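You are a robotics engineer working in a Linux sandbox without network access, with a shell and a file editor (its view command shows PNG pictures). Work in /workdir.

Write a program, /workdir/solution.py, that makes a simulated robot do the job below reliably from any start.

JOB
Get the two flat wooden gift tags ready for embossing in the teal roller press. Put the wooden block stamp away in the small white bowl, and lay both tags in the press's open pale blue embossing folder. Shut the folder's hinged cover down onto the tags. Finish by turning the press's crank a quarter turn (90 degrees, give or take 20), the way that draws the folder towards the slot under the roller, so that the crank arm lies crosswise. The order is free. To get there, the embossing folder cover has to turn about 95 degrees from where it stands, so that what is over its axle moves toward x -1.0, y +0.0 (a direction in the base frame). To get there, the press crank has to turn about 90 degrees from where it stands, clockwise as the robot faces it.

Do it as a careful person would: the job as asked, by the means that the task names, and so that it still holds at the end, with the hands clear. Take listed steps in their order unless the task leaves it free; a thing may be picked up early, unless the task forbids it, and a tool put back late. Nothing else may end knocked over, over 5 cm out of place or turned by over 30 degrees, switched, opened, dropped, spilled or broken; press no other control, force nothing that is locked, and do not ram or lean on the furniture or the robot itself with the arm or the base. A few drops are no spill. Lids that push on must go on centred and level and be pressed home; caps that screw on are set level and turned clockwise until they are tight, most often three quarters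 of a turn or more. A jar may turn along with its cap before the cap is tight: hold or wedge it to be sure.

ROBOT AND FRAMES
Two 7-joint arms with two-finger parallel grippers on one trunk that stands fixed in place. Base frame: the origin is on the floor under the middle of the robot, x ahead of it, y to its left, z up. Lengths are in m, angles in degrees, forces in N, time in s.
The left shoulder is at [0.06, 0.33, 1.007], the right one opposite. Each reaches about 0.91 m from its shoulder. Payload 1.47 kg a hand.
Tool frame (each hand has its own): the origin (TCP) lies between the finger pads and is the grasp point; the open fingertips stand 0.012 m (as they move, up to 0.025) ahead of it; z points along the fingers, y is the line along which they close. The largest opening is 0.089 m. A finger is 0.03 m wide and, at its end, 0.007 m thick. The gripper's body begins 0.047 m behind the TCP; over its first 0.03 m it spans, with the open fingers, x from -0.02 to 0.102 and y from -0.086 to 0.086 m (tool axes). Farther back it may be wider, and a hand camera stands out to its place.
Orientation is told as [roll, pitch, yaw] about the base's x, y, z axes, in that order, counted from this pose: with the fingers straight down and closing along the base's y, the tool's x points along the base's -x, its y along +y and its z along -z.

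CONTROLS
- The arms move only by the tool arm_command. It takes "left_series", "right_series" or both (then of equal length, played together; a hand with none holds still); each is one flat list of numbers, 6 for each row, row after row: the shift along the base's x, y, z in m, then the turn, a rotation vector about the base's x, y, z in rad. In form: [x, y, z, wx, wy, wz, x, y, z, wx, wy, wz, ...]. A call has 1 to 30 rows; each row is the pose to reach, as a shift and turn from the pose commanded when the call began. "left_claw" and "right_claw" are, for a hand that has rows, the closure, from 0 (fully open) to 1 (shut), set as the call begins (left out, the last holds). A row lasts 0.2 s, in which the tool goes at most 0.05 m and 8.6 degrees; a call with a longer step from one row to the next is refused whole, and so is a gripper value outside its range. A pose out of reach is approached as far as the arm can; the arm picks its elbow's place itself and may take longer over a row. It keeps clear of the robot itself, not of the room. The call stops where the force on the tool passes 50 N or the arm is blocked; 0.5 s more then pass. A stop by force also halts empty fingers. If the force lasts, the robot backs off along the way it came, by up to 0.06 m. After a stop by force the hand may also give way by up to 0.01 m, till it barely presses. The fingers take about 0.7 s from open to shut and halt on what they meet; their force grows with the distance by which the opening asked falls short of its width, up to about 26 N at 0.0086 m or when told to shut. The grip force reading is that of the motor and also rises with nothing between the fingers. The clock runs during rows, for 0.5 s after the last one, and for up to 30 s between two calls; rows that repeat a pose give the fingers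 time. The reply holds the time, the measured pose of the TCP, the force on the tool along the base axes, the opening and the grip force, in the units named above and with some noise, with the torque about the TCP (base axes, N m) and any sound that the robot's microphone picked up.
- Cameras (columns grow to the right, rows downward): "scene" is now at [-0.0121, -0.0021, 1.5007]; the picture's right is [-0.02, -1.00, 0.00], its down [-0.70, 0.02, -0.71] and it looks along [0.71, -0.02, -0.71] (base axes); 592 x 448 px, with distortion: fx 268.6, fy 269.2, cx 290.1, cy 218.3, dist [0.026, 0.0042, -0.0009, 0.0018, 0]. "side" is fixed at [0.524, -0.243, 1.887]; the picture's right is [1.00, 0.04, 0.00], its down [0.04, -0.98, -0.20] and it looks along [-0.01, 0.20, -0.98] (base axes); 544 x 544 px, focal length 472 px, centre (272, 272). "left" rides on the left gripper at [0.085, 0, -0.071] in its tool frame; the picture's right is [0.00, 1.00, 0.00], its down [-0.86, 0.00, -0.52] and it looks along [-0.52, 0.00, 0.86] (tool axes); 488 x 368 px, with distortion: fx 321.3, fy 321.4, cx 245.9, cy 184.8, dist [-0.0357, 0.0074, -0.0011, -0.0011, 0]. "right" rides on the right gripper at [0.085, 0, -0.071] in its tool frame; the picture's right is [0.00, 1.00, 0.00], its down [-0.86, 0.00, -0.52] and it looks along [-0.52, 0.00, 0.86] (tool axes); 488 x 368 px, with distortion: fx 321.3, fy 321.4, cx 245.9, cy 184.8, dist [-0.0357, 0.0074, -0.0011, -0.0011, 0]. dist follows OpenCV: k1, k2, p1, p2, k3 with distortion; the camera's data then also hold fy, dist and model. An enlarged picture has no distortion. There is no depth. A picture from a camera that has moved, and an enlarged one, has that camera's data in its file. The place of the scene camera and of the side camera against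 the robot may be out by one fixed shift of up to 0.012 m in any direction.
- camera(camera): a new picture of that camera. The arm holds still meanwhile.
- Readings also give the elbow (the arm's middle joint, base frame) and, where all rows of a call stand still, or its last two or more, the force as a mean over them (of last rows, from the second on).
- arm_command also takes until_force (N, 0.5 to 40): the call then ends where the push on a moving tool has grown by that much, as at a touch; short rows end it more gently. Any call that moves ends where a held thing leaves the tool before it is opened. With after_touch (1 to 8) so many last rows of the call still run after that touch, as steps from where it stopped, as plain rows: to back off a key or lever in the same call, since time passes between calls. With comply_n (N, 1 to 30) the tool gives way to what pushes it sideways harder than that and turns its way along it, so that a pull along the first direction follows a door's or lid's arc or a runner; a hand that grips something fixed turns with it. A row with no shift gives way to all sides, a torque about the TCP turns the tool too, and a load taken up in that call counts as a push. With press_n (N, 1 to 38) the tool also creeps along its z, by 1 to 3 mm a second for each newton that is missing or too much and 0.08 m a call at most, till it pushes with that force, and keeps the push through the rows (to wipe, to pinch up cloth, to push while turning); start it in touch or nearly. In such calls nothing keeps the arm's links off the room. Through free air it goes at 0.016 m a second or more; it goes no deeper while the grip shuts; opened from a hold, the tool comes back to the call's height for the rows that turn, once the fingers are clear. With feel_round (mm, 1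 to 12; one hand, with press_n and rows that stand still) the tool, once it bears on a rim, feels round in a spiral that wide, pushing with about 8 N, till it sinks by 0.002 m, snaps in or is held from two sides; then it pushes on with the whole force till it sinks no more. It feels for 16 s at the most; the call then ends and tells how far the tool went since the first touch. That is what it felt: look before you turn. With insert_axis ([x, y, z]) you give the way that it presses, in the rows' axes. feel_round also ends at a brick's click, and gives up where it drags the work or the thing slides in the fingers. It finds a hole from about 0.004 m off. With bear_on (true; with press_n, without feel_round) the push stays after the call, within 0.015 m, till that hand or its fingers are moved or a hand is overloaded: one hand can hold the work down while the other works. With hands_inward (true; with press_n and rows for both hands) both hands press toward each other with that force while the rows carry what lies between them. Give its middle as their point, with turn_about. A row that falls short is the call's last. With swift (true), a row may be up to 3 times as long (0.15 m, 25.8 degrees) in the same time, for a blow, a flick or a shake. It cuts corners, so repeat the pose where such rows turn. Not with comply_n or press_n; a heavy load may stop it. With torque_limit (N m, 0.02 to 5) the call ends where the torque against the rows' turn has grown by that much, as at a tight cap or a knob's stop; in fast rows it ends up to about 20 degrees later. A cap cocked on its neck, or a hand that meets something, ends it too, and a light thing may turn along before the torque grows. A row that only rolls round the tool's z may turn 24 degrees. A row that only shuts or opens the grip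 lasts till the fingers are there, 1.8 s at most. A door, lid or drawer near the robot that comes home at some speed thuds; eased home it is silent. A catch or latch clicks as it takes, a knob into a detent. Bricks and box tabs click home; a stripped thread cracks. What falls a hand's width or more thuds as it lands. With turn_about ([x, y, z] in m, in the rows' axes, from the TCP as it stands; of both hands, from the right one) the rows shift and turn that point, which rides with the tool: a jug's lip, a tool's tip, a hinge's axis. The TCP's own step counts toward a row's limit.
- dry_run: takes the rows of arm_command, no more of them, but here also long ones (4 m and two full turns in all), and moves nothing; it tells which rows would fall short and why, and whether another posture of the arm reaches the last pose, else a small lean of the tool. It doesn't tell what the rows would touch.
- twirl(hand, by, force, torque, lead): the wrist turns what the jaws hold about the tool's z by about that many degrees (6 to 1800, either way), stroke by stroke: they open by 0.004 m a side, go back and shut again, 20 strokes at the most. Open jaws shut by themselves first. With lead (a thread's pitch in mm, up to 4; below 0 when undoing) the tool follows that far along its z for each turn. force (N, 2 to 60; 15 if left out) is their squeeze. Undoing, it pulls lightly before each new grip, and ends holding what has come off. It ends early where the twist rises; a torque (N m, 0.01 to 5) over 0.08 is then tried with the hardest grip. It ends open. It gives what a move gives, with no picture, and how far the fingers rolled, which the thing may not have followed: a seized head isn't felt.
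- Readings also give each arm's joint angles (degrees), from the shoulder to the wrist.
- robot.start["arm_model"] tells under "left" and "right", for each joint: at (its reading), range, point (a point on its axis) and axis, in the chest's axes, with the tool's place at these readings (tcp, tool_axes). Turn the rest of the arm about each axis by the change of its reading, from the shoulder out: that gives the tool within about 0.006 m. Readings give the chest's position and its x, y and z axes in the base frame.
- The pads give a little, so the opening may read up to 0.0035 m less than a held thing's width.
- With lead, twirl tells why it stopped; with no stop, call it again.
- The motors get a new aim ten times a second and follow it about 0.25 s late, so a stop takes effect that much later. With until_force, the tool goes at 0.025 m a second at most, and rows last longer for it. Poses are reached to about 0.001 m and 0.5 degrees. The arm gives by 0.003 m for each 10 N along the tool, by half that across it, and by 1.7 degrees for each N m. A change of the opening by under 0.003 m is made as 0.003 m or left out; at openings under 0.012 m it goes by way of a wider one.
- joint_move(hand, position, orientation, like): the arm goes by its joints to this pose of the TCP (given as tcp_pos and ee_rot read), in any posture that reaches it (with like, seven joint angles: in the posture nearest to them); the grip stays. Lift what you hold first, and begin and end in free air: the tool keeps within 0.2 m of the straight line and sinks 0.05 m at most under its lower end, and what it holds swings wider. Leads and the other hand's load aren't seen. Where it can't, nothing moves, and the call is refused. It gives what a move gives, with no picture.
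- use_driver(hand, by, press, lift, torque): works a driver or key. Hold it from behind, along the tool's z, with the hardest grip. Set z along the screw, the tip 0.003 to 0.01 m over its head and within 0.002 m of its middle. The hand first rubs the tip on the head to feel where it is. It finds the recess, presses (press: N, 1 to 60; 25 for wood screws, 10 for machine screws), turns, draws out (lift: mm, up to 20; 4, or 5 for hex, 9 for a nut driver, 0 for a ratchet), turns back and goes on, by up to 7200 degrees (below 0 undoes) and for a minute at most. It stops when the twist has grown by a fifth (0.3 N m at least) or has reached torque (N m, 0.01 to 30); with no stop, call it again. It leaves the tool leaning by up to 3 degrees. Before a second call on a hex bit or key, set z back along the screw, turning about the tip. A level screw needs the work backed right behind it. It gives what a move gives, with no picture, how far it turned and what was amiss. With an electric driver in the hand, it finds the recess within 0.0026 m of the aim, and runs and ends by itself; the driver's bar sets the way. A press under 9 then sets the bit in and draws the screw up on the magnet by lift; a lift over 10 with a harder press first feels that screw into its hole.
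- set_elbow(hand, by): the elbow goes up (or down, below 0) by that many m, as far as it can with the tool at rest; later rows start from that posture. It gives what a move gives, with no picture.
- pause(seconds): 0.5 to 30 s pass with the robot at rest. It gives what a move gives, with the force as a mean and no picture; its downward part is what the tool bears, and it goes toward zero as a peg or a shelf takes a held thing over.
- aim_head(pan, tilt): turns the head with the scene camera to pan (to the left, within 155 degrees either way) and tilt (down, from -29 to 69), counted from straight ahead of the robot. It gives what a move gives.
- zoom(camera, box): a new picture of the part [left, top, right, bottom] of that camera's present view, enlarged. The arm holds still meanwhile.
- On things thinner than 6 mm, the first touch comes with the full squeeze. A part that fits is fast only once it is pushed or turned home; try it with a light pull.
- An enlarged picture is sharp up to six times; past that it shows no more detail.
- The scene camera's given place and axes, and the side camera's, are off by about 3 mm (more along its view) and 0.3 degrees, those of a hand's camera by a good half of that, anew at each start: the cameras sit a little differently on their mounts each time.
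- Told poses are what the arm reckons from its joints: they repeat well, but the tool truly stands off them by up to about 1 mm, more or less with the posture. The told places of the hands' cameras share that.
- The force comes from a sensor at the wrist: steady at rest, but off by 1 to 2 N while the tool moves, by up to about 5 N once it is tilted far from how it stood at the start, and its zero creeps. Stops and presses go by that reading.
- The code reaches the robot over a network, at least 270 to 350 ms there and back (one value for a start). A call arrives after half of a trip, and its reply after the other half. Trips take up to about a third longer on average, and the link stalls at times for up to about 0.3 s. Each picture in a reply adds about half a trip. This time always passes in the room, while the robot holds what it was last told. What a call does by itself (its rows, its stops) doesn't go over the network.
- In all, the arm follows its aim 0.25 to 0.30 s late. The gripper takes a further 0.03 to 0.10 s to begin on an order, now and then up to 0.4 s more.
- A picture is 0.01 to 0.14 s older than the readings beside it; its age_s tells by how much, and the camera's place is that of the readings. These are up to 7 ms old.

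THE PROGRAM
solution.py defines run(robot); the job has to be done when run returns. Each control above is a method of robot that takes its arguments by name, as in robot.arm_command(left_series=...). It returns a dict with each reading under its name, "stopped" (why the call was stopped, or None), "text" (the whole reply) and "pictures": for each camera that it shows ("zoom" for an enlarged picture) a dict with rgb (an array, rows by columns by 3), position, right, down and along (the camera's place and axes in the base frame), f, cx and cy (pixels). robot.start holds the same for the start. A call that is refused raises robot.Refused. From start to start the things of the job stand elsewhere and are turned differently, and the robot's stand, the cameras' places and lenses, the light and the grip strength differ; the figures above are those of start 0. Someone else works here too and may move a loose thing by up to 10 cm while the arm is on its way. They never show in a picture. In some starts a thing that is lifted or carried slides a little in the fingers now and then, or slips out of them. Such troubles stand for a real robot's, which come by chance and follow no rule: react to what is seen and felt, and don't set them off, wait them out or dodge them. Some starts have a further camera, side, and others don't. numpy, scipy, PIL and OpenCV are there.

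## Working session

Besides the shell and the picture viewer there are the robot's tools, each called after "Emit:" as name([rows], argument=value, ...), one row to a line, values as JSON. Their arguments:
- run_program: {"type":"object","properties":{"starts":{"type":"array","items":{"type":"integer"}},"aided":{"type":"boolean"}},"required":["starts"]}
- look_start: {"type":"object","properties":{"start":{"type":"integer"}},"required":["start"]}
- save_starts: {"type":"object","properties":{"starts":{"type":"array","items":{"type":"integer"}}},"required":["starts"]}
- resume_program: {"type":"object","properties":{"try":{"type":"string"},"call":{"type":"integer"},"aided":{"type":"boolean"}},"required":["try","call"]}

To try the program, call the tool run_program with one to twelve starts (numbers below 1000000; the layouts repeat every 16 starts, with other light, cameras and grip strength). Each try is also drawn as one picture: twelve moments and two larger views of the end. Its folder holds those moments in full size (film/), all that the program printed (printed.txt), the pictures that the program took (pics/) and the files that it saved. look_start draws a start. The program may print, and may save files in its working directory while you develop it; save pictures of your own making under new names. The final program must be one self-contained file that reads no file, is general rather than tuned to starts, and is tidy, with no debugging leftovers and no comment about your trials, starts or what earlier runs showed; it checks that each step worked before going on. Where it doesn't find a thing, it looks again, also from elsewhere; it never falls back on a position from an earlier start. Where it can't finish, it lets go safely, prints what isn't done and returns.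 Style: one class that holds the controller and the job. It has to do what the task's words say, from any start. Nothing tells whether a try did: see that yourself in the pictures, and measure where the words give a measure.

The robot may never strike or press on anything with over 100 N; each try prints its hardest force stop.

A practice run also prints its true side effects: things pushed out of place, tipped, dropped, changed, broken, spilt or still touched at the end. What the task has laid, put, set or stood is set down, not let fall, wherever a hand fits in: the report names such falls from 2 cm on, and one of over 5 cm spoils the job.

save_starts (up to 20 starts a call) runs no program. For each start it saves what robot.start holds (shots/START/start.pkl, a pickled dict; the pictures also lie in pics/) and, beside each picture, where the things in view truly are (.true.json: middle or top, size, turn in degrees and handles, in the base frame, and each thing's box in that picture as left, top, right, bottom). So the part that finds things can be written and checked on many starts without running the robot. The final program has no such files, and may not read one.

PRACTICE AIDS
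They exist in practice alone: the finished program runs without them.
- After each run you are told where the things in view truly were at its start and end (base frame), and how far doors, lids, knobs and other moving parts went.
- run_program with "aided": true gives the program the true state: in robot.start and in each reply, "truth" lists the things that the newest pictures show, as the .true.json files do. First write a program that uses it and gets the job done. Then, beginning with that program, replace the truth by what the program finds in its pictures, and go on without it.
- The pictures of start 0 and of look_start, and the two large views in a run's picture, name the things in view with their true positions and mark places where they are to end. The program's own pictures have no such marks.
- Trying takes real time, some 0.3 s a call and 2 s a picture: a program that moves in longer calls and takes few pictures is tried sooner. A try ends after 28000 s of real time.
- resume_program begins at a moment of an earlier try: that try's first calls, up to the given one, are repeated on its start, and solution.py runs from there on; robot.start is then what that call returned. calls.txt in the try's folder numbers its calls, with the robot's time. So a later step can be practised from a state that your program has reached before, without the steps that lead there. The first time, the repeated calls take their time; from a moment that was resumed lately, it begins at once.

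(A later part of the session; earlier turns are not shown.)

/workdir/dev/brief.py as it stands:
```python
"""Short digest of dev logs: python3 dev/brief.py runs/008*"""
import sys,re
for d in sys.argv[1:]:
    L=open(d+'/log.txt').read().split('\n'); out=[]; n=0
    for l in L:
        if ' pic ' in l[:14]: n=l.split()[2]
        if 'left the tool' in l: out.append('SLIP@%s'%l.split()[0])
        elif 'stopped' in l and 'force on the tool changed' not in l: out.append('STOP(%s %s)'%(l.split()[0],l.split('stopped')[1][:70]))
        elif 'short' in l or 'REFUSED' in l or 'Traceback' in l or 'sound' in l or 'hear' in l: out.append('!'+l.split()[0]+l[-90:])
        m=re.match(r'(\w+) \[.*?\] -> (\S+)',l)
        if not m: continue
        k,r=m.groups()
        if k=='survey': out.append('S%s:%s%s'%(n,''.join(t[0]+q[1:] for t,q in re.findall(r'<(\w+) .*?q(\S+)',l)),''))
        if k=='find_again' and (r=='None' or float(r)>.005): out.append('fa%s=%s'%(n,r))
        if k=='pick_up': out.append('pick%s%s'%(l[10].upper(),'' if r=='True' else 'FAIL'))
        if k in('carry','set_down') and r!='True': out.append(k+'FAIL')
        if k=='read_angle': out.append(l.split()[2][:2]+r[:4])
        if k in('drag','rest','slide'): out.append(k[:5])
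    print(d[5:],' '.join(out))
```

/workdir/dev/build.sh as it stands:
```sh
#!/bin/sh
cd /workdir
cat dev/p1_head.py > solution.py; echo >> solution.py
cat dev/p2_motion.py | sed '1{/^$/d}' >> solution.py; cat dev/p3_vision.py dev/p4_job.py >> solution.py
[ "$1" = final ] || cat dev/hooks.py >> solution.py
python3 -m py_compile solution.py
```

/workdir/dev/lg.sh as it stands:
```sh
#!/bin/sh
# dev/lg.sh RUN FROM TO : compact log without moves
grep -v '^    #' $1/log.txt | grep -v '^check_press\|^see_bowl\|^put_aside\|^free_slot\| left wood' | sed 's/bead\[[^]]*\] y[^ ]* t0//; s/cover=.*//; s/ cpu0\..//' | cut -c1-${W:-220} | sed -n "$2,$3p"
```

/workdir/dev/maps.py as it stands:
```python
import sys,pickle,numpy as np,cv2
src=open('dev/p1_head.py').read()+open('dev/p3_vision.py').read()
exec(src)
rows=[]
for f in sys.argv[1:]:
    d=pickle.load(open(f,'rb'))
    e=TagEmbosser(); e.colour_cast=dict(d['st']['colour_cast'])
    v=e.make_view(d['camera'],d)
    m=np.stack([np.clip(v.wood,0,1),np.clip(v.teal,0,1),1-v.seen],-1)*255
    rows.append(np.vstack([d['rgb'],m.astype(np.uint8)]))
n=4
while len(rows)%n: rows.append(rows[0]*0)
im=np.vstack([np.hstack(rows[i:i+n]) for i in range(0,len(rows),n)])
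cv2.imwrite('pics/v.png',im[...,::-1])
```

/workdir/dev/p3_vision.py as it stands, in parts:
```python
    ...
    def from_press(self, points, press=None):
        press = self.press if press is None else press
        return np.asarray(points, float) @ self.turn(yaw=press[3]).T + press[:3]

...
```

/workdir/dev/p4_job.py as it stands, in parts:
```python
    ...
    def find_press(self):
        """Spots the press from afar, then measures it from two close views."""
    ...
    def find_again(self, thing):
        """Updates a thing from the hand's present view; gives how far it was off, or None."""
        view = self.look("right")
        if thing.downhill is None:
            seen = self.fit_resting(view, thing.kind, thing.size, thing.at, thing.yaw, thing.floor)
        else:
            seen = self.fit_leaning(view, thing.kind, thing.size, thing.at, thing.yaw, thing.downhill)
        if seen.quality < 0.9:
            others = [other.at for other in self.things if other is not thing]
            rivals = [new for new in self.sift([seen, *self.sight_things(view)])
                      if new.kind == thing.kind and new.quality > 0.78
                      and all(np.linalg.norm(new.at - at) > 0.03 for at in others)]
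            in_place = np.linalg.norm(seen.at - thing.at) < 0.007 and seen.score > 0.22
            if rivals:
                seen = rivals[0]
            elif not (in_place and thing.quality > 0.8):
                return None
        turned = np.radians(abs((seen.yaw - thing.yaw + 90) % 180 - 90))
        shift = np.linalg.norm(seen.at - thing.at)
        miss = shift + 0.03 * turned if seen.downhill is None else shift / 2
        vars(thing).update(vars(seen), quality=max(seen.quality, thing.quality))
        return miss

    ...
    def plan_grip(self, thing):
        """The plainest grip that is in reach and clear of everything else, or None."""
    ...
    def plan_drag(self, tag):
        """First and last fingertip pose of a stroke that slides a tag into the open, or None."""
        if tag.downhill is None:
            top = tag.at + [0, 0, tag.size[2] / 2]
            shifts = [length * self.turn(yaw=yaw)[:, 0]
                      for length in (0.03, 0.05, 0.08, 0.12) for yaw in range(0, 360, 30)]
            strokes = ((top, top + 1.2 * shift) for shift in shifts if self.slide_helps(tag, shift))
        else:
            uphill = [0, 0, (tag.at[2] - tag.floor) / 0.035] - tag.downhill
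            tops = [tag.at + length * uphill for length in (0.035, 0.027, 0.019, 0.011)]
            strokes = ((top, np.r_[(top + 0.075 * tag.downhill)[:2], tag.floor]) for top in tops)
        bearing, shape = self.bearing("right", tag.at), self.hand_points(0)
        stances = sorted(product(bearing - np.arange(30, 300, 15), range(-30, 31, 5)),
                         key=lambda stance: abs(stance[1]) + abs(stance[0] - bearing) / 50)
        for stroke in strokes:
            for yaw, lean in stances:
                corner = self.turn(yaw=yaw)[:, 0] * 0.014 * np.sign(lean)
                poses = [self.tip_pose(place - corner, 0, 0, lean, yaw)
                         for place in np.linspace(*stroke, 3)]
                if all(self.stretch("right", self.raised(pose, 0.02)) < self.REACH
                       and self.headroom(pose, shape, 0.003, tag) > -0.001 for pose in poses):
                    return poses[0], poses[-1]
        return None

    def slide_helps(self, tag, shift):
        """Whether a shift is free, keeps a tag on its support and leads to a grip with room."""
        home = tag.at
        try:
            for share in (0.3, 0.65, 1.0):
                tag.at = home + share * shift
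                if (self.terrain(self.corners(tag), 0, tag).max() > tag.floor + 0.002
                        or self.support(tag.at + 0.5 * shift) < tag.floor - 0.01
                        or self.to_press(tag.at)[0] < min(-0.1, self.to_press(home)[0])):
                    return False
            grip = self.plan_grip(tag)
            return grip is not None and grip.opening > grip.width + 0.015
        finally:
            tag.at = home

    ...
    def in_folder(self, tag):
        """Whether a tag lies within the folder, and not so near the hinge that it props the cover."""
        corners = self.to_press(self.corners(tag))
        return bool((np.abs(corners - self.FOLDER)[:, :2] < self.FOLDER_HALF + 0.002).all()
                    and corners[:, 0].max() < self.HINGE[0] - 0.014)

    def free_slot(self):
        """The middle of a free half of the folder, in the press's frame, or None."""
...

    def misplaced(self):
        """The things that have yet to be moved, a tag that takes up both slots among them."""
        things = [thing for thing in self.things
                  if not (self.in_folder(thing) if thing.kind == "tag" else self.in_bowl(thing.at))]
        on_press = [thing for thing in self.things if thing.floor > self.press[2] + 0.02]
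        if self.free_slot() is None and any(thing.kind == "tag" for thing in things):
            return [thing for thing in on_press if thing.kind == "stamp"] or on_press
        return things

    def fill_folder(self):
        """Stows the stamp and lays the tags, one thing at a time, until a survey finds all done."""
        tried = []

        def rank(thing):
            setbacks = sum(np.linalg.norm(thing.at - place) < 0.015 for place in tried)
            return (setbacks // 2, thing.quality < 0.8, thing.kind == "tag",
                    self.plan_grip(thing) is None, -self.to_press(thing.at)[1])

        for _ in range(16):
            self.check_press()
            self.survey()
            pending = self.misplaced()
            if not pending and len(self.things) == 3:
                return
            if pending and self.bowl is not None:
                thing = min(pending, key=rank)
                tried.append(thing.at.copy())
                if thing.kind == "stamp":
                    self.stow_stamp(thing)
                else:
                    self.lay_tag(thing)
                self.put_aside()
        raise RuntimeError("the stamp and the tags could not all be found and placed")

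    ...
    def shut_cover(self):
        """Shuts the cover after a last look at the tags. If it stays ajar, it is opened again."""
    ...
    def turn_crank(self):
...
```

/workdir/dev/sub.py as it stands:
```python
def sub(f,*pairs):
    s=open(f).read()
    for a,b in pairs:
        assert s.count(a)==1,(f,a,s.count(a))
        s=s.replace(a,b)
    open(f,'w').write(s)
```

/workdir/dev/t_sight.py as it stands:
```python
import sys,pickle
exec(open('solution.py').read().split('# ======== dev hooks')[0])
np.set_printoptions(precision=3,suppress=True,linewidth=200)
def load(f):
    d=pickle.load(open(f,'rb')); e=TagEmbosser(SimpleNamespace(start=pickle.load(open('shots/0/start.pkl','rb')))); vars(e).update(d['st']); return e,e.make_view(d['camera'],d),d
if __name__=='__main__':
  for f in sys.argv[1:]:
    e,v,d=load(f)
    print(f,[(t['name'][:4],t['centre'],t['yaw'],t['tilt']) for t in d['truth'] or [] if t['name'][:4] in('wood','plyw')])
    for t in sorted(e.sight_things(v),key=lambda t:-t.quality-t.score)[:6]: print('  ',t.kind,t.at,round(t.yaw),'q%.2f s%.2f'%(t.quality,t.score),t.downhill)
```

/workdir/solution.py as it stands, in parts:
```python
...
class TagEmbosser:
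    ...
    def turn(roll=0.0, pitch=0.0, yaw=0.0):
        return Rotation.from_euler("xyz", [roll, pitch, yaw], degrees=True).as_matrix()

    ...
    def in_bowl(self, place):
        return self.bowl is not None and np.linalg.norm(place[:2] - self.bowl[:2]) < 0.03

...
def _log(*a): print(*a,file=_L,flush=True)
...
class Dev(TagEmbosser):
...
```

```bash
cd /workdir && python3 dev/brief.py runs/018*; W=210 dev/lg.sh runs/018_start104 1 200 | grep -v ' pic \|^find_again\|^plan_lay\|^check_load\|^rest' | head -36; python3 dev/maps.py runs/018_start104/v{06,07,08,09}.pkl
```

```text
018_start104 rest S6:t.00t.00s.00 pickT SLIP@#24 carryFAIL S12:t.00t.00s.00 drag pickTFAIL S17:t.00t.00s.00 pickT S24:t.00t.00s.00 drag pickTFAIL S29:t.00t.00s.00 drag pickTFAIL S34:t.00t.00s.00 pickT S41:t.00t.00s.00 co96.0 rest co4.00 rest cr-1.0 cr86.0
measure_press [] -> True press=[0.6603, 0.0988, 0.7606, 0.1846] watch_bias=[-0.0006, -0.0012, 0.0, -0.2575]
survey [] -> None bowl=[0.5951, -0.4873, 0.7936] things=[<tag [0.6755 0.0247 0.8081] y1 q1.00 h0.003>, <tag [ 0.6513 -0.0678  0.8081] y1 q1.00 h0.003>, <stamp [ 0.5947 -0.4905  0.7816] y91 q1.00 h0.019>] cpu2.8
approach [<tag [ 0.6521 -0.0669  0.8081] y1 q1.00 h0.003>] -> {'pose': '[0.6521, -0.0669, 0.825, 0.0, 0.0, 0.8797]', 'opening': '0.0720', 'width': '0.0560'}
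pick_up [<tag [ 0.6521 -0.0669  0.8073] y1 q1.00 h0.003>] -> True held=<held c[-0.0001  0.      0.0207] w0.0561>
carry [[0.6528, -0.0622, 0.8281, 0.0, 0.0, 0.1846]] -> False
survey [] -> None bowl=[0.5949, -0.4869, 0.7928] things=[<tag [0.6755 0.0249 0.8073] y1 q1.00 h0.003>, <tag [ 0.6475 -0.1124  0.7863] y-0 q1.00 h0.003 LEAN[-0. -1.  0.]>, <stamp [ 0.5946 -0.4905  0.7808] y91 q1
approach [<tag [0.6755 0.0249 0.8073] y1 q1.00 h0.003>] -> None
plan_drag [<tag [0.6755 0.0249 0.8073] y1 q1.00 h0.003>] -> [[0.6772, 0.0279, 0.8378, 0.0, 25.0, -120.0317], [0.6472, -0.0241, 0.8378, 0.0, 25.0, -120.0317]]
drag [<tag [0.6752 0.0253 0.8073] y1 q1.00 h0.003>] -> None
pick_up [<tag [0.6752 0.0253 0.8073] y1 q1.00 h0.003>] -> False held=None
survey [] -> None bowl=[0.5954, -0.4871, 0.7928] things=[<tag [ 0.6433 -0.0291  0.8073] y361 q1.00 h0.003>, <tag [ 0.6476 -0.1121  0.7864] y0 q1.00 h0.003 LEAN[-0. -1.  0.]>, <stamp [ 0.5946 -0.4903  0.7808] y9
approach [<tag [ 0.6442 -0.0286  0.8073] y361 q1.00 h0.003>] -> {'pose': '[0.6442, -0.0286, 0.8243, 0.0, 0.0, 0.7869]', 'opening': '0.0720', 'width': '0.0560'}
pick_up [<tag [ 0.6442 -0.0286  0.8075] y361 q1.00 h0.003>] -> True held=<held c[0.0001 0.     0.0206] w0.0561>
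carry [[0.6527, 0.0058, 0.8281, 0.0, 0.0, 0.1846]] -> True
set_down [[0.6527, 0.0058, 0.8281, 0.0, 0.0, 0.1846], 0.0080] -> True
survey [] -> None bowl=[0.5952, -0.4876, 0.793] things=[<tag [0.6522 0.0055 0.8075] y360 q1.00 h0.003>, <tag [ 0.6474 -0.1126  0.7864] y-0 q1.00 h0.003 LEAN[-0. -1.  0.]>, <stamp [ 0.5948 -0.4903  0.781 ] y91 q
approach [<tag [ 0.6474 -0.1126  0.7864] y-0 q1.00 h0.003 LEAN[-0. -1.  0.]>] -> None
plan_drag [<tag [ 0.6474 -0.1126  0.7864] y-0 q1.00 h0.003 LEAN[-0. -1.  0.]>] -> [[0.6488, -0.0893, 0.8391, 0.0, -5.0, -84.6888], [0.6482, -0.1643, 0.7862, 0.0, -5.0, -84.6888]]
drag [<tag [ 0.6451 -0.1131  0.788 ] y-14 q1.00 h0.003 LEAN[ 0. -1.  0.]>] -> None
pick_up [<tag [ 0.6451 -0.1131  0.788 ] y-14 q1.00 h0.003 LEAN[ 0. -1.  0.]>] -> False held=None
survey [] -> None bowl=[0.5948, -0.4873, 0.793] things=[<tag [0.6523 0.0056 0.8075] y-0 q1.00 h0.003>, <tag [ 0.639  -0.1606  0.7615] y0 q1.00 h0.003>, <stamp [ 0.5947 -0.4907  0.781 ] y91 q1.00 h0.019>] cpu3.1
approach [<tag [ 0.639  -0.1606  0.7615] y0 q1.00 h0.003>] -> None
plan_drag [<tag [ 0.639  -0.1606  0.7615] y0 q1.00 h0.003>] -> [[0.639, -0.1606, 0.788, 0.0, 0.0, -13.6937], [0.621, -0.1918, 0.788, 0.0, 0.0, -13.6937]]
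drag [<tag [ 0.6394 -0.1602  0.7615] y0 q1.00 h0.003>] -> None
pick_up [<tag [ 0.6394 -0.1602  0.7615] y0 q1.00 h0.003>] -> False held=None
survey [] -> None bowl=[0.5953, -0.4868, 0.793] things=[<tag [0.6521 0.0054 0.8075] y0 q1.00 h0.003>, <tag [ 0.6206 -0.1929  0.7615] y360 q1.00 h0.003>, <stamp [ 0.5947 -0.4901  0.781 ] y91 q1.00 h0.019>] cpu2.
approach [<tag [ 0.6215 -0.1914  0.7615] y360 q1.00 h0.003>] -> {'pose': '[0.6215, -0.1914, 0.7784, 0.0, 0.0, -179.8123]', 'opening': '0.0720', 'width': '0.0560'}
pick_up [<tag [ 0.6215 -0.1914  0.7615] y360 q1.00 h0.003>] -> True held=<held c[0.     0.     0.0207] w0.0561>
carry [[0.6528, -0.0652, 0.8283, 0.0, 0.0, 0.1846]] -> True
set_down [[0.6528, -0.0652, 0.8283, 0.0, 0.0, 0.1846], 0.0080] -> True
survey [] -> None bowl=[0.5945, -0.4876, 0.793] things=[<tag [0.6523 0.0055 0.8075] y0 q1.00 h0.003>, <tag [ 0.653  -0.0667  0.8075] y181 q1.00 h0.003>, <stamp [ 0.5944 -0.4905  0.781 ] y91 q1.00 h0.019>] cpu2.
fill_folder [] -> None press=[0.6603, 0.0988, 0.76, 0.1846] cpu22.5
read_angle [view, cover] -> 96.0000
read_angle [view, cover] -> 4.0000
read_angle [view, crank] -> -1.0000
read_angle [view, crank] -> 86.0000
```

```bash
cd /workdir && python3 - <<'E'
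import sys,re; sys.path.insert(0,'dev')
from sub import sub
s=open('dev/p4_job.py').read()
a=s.index("    def misplaced(self):"); b=s.index("    def fill_folder(")
s=s[:a]+'''    def in_place(self, thing):
        return self.in_folder(thing) if thing.kind == "tag" else self.in_bowl(thing.at)

    def misplaced(self):
        """The things to move next. With no slot free, those are what lies on the press."""
        things = [thing for thing in self.things if not self.in_place(thing)]
        if self.free_slot() is None and any(thing.kind == "tag" for thing in things):
            on_press = [thing for thing in self.things if thing.floor > self.press[2] + 0.02]
            return [thing for thing in on_press if not self.in_place(thing)] or on_press
        return things

'''+s[b:]
s=s.replace("in_place = np.linalg","unmoved = np.linalg").replace("not (in_place and","not (unmoved and")
open('dev/p4_job.py','w').write(s)
E
dev/build.sh; cat >> solution.py <<'E'
def run(robot):
    d=Dev(robot)
    try:
        d.find_press(); d.shut_cover(); d.turn_crank()
    except Exception: _log(_tb.format_exc()); print(_tb.format_exc()[-600:])
E
```

```text
(no output)
```

Emit:
resume_program(try="017_start104", call=95, aided=true)

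```text
start 104: the program ran to its end; ended at 443 s after 129 calls; force stops 0; side effects: none; picture: runs/019_start104/film.png
truly, at the start (base frame, m): wood block stamp middle [0.648, -0.015, 0.819], turned -90.0 degrees; bead dish middle [0.597, -0.489, 0.776], turned -95.0 degrees; plywood gift tag middle [0.63, -0.221, 0.761], turned -83.0 degrees; embossing folder top [0.658, -0.015, 0.806], turned -90.0 degrees; plywood gift tag middle [0.546, -0.208, 0.761], turned -129.0 degrees; embossing folder cover middle [0.73, -0.015, 0.876], turned to 95.0 degrees (shut 0.0, open 99.0); press crank middle [0.534, 0.1, 0.863], turned to 0.0 degrees (shut 0.0, open 360.0); press roller middle [0.66, 0.1, 0.831], turned to 0.0 degrees (shut 0.0, open 360.0)
truly, at the end (base frame, m): wood block stamp middle [0.596, -0.491, 0.777], turned -89.0 degrees; bead dish middle [0.597, -0.489, 0.776], turned -95.0 degrees; plywood gift tag middle [0.652, -0.066, 0.807], turned 1.0 degrees; embossing folder top [0.658, -0.015, 0.806], turned -90.0 degrees; plywood gift tag middle [0.676, 0.026, 0.807], turned 0.0 degrees; embossing folder cover middle [0.729, -0.015, 0.876], turned to 93.8 degrees (shut 0.0, open 99.0); press crank middle [0.534, 0.1, 0.863], turned to 0.0 degrees (shut 0.0, open 360.0); press roller middle [0.66, 0.1, 0.831], turned to 0.0 degrees (shut 0.0, open 360.0); silicone mat middle [0.867, -0.484, 0.761], its own corners [[0.774, -0.434, 0.761], [0.817, -0.577, 0.761], [0.96, -0.533, 0.761], [0.916, -0.39, 0.761]], 100% lying open; embossing press middle [0.66, 0.1, 0.819], turned -90.0 degrees; printed backing paper middle [0.865, -0.548, 0.764], its own corners [[0.818, -0.539, 0.77], [0.819, -0.608, 0.761], [0.913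, -0.606, 0.76], [0.912, -0.538, 0.77]], 77% lying open; crinkled foil piece middle [0.883, -0.436, 0.762], its own corners [[0.823, -0.381, 0.76], [0.85, -0.493, 0.764], [0.944, -0.489, 0.764], [0.916, -0.365, 0.761]], 100% lying open; red and green acetate leaf middle [0.83, -0.617, 0.761], its own corners [[0.805, -0.593, 0.761], [0.806, -0.642, 0.761], [0.857, -0.636, 0.761], [0.861, -0.598, 0.761]], 100% lying open; white backing paper middle [0.895, -0.442, 0.763], its own corners [[0.834, -0.38, 0.761], [0.879, -0.472, 0.778], [0.955, -0.507, 0.767], [0.922, -0.36, 0.761]], 95% lying open; grid paper sheet middle [0.9, -0.448, 0.76], its own corners [[0.76, -0.232, 0.76], [0.76, -0.664, 0.76], [1.04, -0.664, 0.76], [1.04, -0.232, 0.76]], 100% lying open; press bed middle [0.66, -0.015, 0.8], slid to 0.0 (shut 0.0, open 0.23)
truly, parts that move: embossing folder cover turns from 0 (shut) to 99 (open) degrees: 95 at the start, 24.6 to 95.1 on the way, 93.8 at the end; press crank turns from 0 (shut) to 360 (open) degrees: 0 at the start, 0 to 0 on the way, 0 at the end; press roller turns from 0 (shut) to 360 (open) degrees: 0 at the start, 0 to 0 on the way, 0 at the end; press bed slides from 0 (shut) to 230 (open) mm: 0 at the start, 0 to 0 on the way, 0 at the end; punch plunger slides from 0 (shut) to 16 (open) mm: -0 at the start, -0 to -0 on the way, -0 at the end; punch lever turns from -9 (shut) to 2 (open) degrees: -9 at the start, -9 to -9 on the way, -9 at the end
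last):
  File "solution.py", line 1189, in run
    d.find_press(); d.shut_cover(); d.turn_crank()
                    ~~~~~~~~~~~~^^
  File "solution.py", line 1069, in shut_cover
    self.fill_folder()
    ~~~~~~~~~~~~~~~~^^
  File "solution.py", line 1170, in f
    t=_tm.process_time(); r=getattr(TagEmbosser,name)(self,*a,**k)
                            ~~~~~~~~~~~~~~~~~~~~~~~~~^^^^^^^^^^^^^
  File "solution.py", line 1031, in fill_folder
    raise RuntimeError("the stamp and the tags could not all be found and placed")
RuntimeError: the stamp and the tags could not all be found and placed
```

```bash
cd /workdir && python3 dev/brief.py runs/019*; W=210 dev/lg.sh runs/019_start104 1 200 | grep -v ' pic \|^find_again\|^plan_lay\|^check_load\|^rest' | head -14;  cat > dev/t_drag.py <<'E'
import sys
fs=sys.argv[1:]; sys.argv=sys.argv[:1]
exec(open('dev/t_sight.py').read().split("if __name__")[0])
e,v,d=load('runs/019_start104/v14.pkl')
e.state['right_tcp_pos'],e.state['right_ee_rot']=d['pose'][:3],d['pose'][3:]
print([(t.kind,t.at) for t in e.things])
E
python3 dev/t_drag.py
```

```text
019_start104 rest co24.0 rest co93.0 S10:t.00t.00s.00 drag pickTFAIL S14:t.00t.00s.00 drag pickTFAIL S18:t.00t.00s.00 drag pickTFAIL S22:t.00t.00s.00 drag pickTFAIL S26:t.00t.00s.00 drag pickTFAIL S30:t.00t.00s.00 drag pickTFAIL S34:t.00t.00s.00 drag pickTFAIL S38:t.00t.00s.00 drag pickTFAIL S42:t.00t.00s.00 drag pickTFAIL S46:t.00t.00s.00 drag pickTFAIL S50:t.00t.00s.99 drag pickTFAIL S54:t.00t.00s.00 drag pickTFAIL S58:t.00t.00s.00 drag pickTFAIL S62:t.00t.00s.00 drag pickTFAIL S66:t.00t.00s.00 drag pickTFAIL S70:t.00t.00s.00 drag pickTFAIL !TracebackTraceback (most recent call last):
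measure_press [] -> True press=[0.6595, 0.098, 0.7617, -0.0974] watch_bias=[-0.0009, -0.0002, 0.0, -0.034]
read_angle [view, cover] -> 24.0000
read_angle [view, cover] -> 93.0000
survey [] -> None bowl=[0.5954, -0.487, 0.7947] things=[<tag [0.6745 0.0249 0.8092] y361 q1.00 h0.003>, <tag [ 0.6511 -0.0675  0.8092] y1 q1.00 h0.003>, <stamp [ 0.5943 -0.4898  0.7827] y91 q1.00 h0.019>] cpu2.
approach [<tag [0.6745 0.0249 0.8092] y361 q1.00 h0.003>] -> None
plan_drag [<tag [0.6745 0.0249 0.8092] y361 q1.00 h0.003>] -> None
drag [<tag [0.6745 0.0249 0.8092] y361 q1.00 h0.003>] -> None
pick_up [<tag [0.6745 0.0249 0.8092] y361 q1.00 h0.003>] -> False held=None
survey [] -> None bowl=[0.5957, -0.4872, 0.7947] things=[<tag [0.6747 0.0247 0.8092] y1 q1.00 h0.003>, <tag [ 0.6512 -0.0677  0.8092] y1 q1.00 h0.003>, <stamp [ 0.5948 -0.4899  0.7827] y91 q1.00 h0.019>] cpu2.5
approach [<tag [0.6747 0.0247 0.8092] y1 q1.00 h0.003>] -> None
plan_drag [<tag [0.6747 0.0247 0.8092] y1 q1.00 h0.003>] -> None
drag [<tag [0.6747 0.0247 0.8092] y1 q1.00 h0.003>] -> None
pick_up [<tag [0.6747 0.0247 0.8092] y1 q1.00 h0.003>] -> False held=None
survey [] -> None bowl=[0.5953, -0.4871, 0.7947] things=[<tag [0.6746 0.025  0.8092] y0 q1.00 h0.003>, <tag [ 0.6512 -0.0674  0.8092] y361 q1.00 h0.003>, <stamp [ 0.5946 -0.4901  0.7827] y91 q1.00 h0.019>] cpu2
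[('tag', array([0.675, 0.025, 0.809])), ('tag', array([ 0.651, -0.068,  0.809])), ('stamp', array([ 0.594, -0.489,  0.783]))]
```

```bash
cd /workdir && python3 - <<'E'
import sys,re; sys.path.insert(0,'dev')
from sub import sub
sub('dev/p4_job.py',
('''"""Whether a shift is free, keeps a tag on its support and leads to a grip with room."""''',
 '''"""Whether a shift is free, stays on the support and ends in place or at a roomy grip."""'''),
('''            grip = self.plan_grip(tag)
            return grip is not None and grip.opening > grip.width + 0.015
''','''            if self.in_folder(tag):
                return True
            grip = self.plan_grip(tag)
            return grip is not None and grip.opening > grip.width + 0.015
'''),("top + 1.2 * shift","top + 1.1 * shift"))
E
dev/build.sh; cat > dev/t_drag.py <<'E'
import sys,time
sys.argv=sys.argv[:1]
exec(open('dev/t_sight.py').read().split("if __name__")[0])
from multiprocessing import Pool
def cell(a):
    P,yb,x,y=a
    e,v,d=E
    e.press=np.array([*P,.76,0]); e.bowl=None
    mk=lambda x,y:SimpleNamespace(kind='tag',size=e.TAG,at=e.from_press(e.FOLDER+[x,y,.0015]),yaw=0.,floor=.806,downhill=None,quality=1,score=1)
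    A=mk(x,y); e.things=[A]+([mk(-.006,yb)] if yb else [])
    if yb and abs(y-yb)<.057: return ' '
    if e.in_folder(A): return '.'
    if e.plan_grip(A): return 'g'
    return 'd' if e.plan_drag(A) else 'X'
E=load('runs/019_start104/v14.pkl')
E[0].state['right_tcp_pos'],E[0].state['right_ee_rot']=E[2]['pose'][:3],E[2]['pose'][3:]
xs=[.019,.012,0,-.015,-.03,-.045]; ys=np.arange(-.08,.1,.0125)
cases=[(P,yb) for P in((.61,.15),(.66,.2),(.71,.15)) for yb in(None,-.049,.022)]
t=time.time()
with Pool() as p: R=np.array(p.map(cell,[(P,yb,x,y) for P,yb in cases for x in xs for y in ys],1)).reshape(len(cases),len(xs),len(ys))
print(cases)
for i,x in enumerate(xs): print('%6.3f'%x,'|'.join(''.join(r[i]) for r in R))
print(time.time()-t)
E
nproc; python3 dev/t_drag.py
```

```text
2
[((0.61, 0.15), None), ((0.61, 0.15), -0.049), ((0.61, 0.15), 0.022), ((0.66, 0.2), None), ((0.66, 0.2), -0.049), ((0.66, 0.2), 0.022), ((0.71, 0.15), None), ((0.71, 0.15), -0.049), ((0.71, 0.15), 0.022)]
 0.019 ggggggggddddXXX|        ddddXXX|gggd         XX|ggggggggddddXXX|        ddddXXX|gggd         XX|ggggggggddddXXX|        ddddXXX|gggd         XX
 0.012 ggggggggddddXXX|        ddddXXX|gggd         XX|ggggggggddddXXX|        ddddXXX|gggd         XX|ggggggggddddXXX|        ddddXXX|gggd         XX
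 0.000 gg.........ddXX|        ...ddXX|gg..         XX|gg.........dXXX|        ...dXXX|gg..         XX|gg.........dXXX|        ...dXXX|gg..         XX
-0.015 gg.........ddXX|        ...ddXX|gg..         XX|gg.........dXXX|        ...dXXX|gg..         XX|gg.........dXXX|        ...dXXX|gg..         XX
-0.030 ggggggggddddXXX|        ddddXXX|gggg         XX|ggggggggddddXXX|        ddddXXX|gggg         XX|ggggggggddddXXX|        ddddXXX|gggg         XX
-0.045 ggggggggddddXXX|        dddXXXX|gggg         XX|ggggggggddddXXX|        dddXXXX|gggg         XX|ggggggggddddXXX|        dddXXXX|gggg         XX
10.00089693069458
```

```bash
cd /workdir && python3 - <<'E'
import sys,re; sys.path.insert(0,'dev')
from sub import sub
sub('dev/p4_job.py',
('''            shifts = [length * self.turn(yaw=yaw)[:, 0]
                      for length in (0.03, 0.05, 0.08, 0.12) for yaw in range(0, 360, 30)]
            strokes = ((top, top + 1.1 * shift) for shift in shifts if self.slide_helps(tag, shift))
''','''            ways = [self.turn(yaw=yaw)[:, 0] for yaw in range(0, 360, 30)]
            strokes = ((top + lead * way, top + (lead + 1.1 * length) * way)
                       for length, way in product((0.03, 0.05, 0.08, 0.12), ways)
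                       if self.slide_helps(tag, length * way) for lead in (0, 0.018))
'''))
E
dev/build.sh; python3 dev/t_drag.py;  cat >> solution.py <<'E'
def run(robot):
    d=Dev(robot)
    try:
        d.find_press(); d.shut_cover(); d.turn_crank()
    except Exception: _log(_tb.format_exc()); print(_tb.format_exc()[-600:])
E
```

```text
[((0.61, 0.15), None), ((0.61, 0.15), -0.049), ((0.61, 0.15), 0.022), ((0.66, 0.2), None), ((0.66, 0.2), -0.049), ((0.66, 0.2), 0.022), ((0.71, 0.15), None), ((0.71, 0.15), -0.049), ((0.71, 0.15), 0.022)]
 0.019 ggggggggdddddXX|        dddddXX|gggd         XX|ggggggggdddddXX|        dddddXX|gggd         XX|ggggggggddddddX|        dddddXX|gggd         XX
 0.012 ggggggggddddddX|        dddddXX|gggd         XX|ggggggggddddddX|        dddddXX|gggd         XX|ggggggggddddddX|        dddddXX|gggd         XX
 0.000 gg.........dddX|        ...ddXX|gg..         XX|gg.........dddX|        ...ddXX|gg..         XX|gg.........dddX|        ...ddXX|gg..         XX
-0.015 gg.........dddX|        ...ddXX|gg..         XX|gg.........dddX|        ...ddXX|gg..         XX|gg.........dddX|        ...ddXX|gg..         XX
-0.030 ggggggggddddddX|        dddddXX|gggg         XX|ggggggggddddddX|        dddddXX|gggg         XX|ggggggggdddddXX|        dddddXX|gggg         XX
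-0.045 ggggggggddddXXX|        dddXXXX|gggg         XX|ggggggggddddXXX|        dddXXXX|gggg         XX|ggggggggddddXXX|        dddXXXX|gggg         XX
8.522536516189575
```

Emit:
resume_program(try="017_start104", call=95, aided=true)

```text
start 104: the program ran to its end; ended at 334 s after 64 calls; force stops 0; side effects: none; picture: runs/020_start104/film.png
truly, at the start (base frame, m): wood block stamp middle [0.648, -0.015, 0.819], turned -90.0 degrees; bead dish middle [0.597, -0.489, 0.776], turned -95.0 degrees; plywood gift tag middle [0.63, -0.221, 0.761], turned -83.0 degrees; embossing folder top [0.658, -0.015, 0.806], turned -90.0 degrees; plywood gift tag middle [0.546, -0.208, 0.761], turned -129.0 degrees; embossing folder cover middle [0.73, -0.015, 0.876], turned to 95.0 degrees (shut 0.0, open 99.0); press crank middle [0.534, 0.1, 0.863], turned to 0.0 degrees (shut 0.0, open 360.0); press roller middle [0.66, 0.1, 0.831], turned to 0.0 degrees (shut 0.0, open 360.0)
truly, at the end (base frame, m): wood block stamp middle [0.596, -0.491, 0.777], turned -89.0 degrees; bead dish middle [0.597, -0.489, 0.776], turned -95.0 degrees; embossing folder top [0.658, -0.001, 0.806], turned -90.0 degrees; plywood gift tag middle [0.641, 0.041, 0.807], turned 0.0 degrees; embossing folder cover middle [0.657, -0.001, 0.813], turned to 3.4 degrees (shut 0.0, open 99.0); press crank middle [0.534, 0.068, 0.83], turned to 91.1 degrees (shut 0.0, open 360.0); press roller middle [0.66, 0.1, 0.831], turned to 41.7 degrees (shut 0.0, open 360.0); embossing press middle [0.66, 0.1, 0.819], turned -90.0 degrees; press bed middle [0.66, -0.001, 0.8], slid to 0.0146 (shut 0.0, open 0.23); punch plunger middle [0.809, 0.32, 0.8], slid to -0.0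 (shut 0.0, open 0.016); punch lever middle [0.841, 0.32, 0.808], turned to -9.0 degrees (shut -9.0, open 2.0)
truly, parts that move: embossing folder cover turns from 0 (shut) to 99 (open) degrees: 95 at the start, 3.4 to 95 on the way, 3.4 at the end; press crank turns from 0 (shut) to 360 (open) degrees: 0 at the start, 0 to 91.1 on the way, 91.1 at the end; press roller turns from 0 (shut) to 360 (open) degrees: 0 at the start, 0 to 41.7 on the way, 41.7 at the end; press bed slides from 0 (shut) to 230 (open) mm: 0 at the start, 0 to 14.6 on the way, 14.6 at the end; punch plunger slides from 0 (shut) to 16 (open) mm: -0 at the start, -0 to -0 on the way, -0 at the end; punch lever turns from -9 (shut) to 2 (open) degrees: -9 at the start, -9 to -9 on the way, -9 at the end
```

```bash
cd /workdir && python3 dev/brief.py runs/020*; grep ' pic ' runs/020_start104/log.txt | tail -6 | cut -c1-220 | sed 's/bead[^p]*//' ; dev/build.sh
```

```text
020_start104 rest co24.0 rest co93.0 S10:t.00t.00s.00 drag pickTFAIL S15:t.00t.00s.00 rest co4.00 rest cr-1.0 cr86.0
  #36 pic 13 right wood[0.596, -0.491, 0.777] y-89.0 t0 plyw[0.652, -0.066, 0.807] y1.0 t0 plyw[0.641, 0.026, 0.807] y0.0 t0 cover=94.6 crank=0.0
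  #38 pic 14 right wood[0.596, -0.491, 0.777] y-89.0 t0 plyw[0.652, -0.066, 0.807] y1.0 t0 plyw[0.641, 0.026, 0.807] y0.0 t0 cover=94.6 crank=0.0
  #40 pic 15 right wood[0.596, -0.491, 0.777] y-89.0 t0 plyw[0.652, -0.066, 0.807] y1.0 t0 plyw[0.641, 0.026, 0.807] y0.0 t0 cover=94.6 crank=0.0
  #49 pic 16 left wood[0.596, -0.491, 0.777] y-89.0 t0 plyw[0.652, -0.066, 0.808] y1.0 t0 plyw[0.641, 0.026, 0.807] y0.0 t0 cover=3.4 crank=0.0
  #52 pic 17 left wood[0.596, -0.491, 0.777] y-89.0 t0 plyw[0.652, -0.066, 0.808] y1.0 t0 plyw[0.641, 0.026, 0.807] y0.0 t0 cover=3.4 crank=0.0
  #64 pic 18 left wood[0.596, -0.491, 0.777] y-89.0 t0 plyw[0.652, -0.051, 0.808] y1.0 t0 plyw[0.641, 0.041, 0.807] y0.0 t0 cover=3.4 crank=91.1
```

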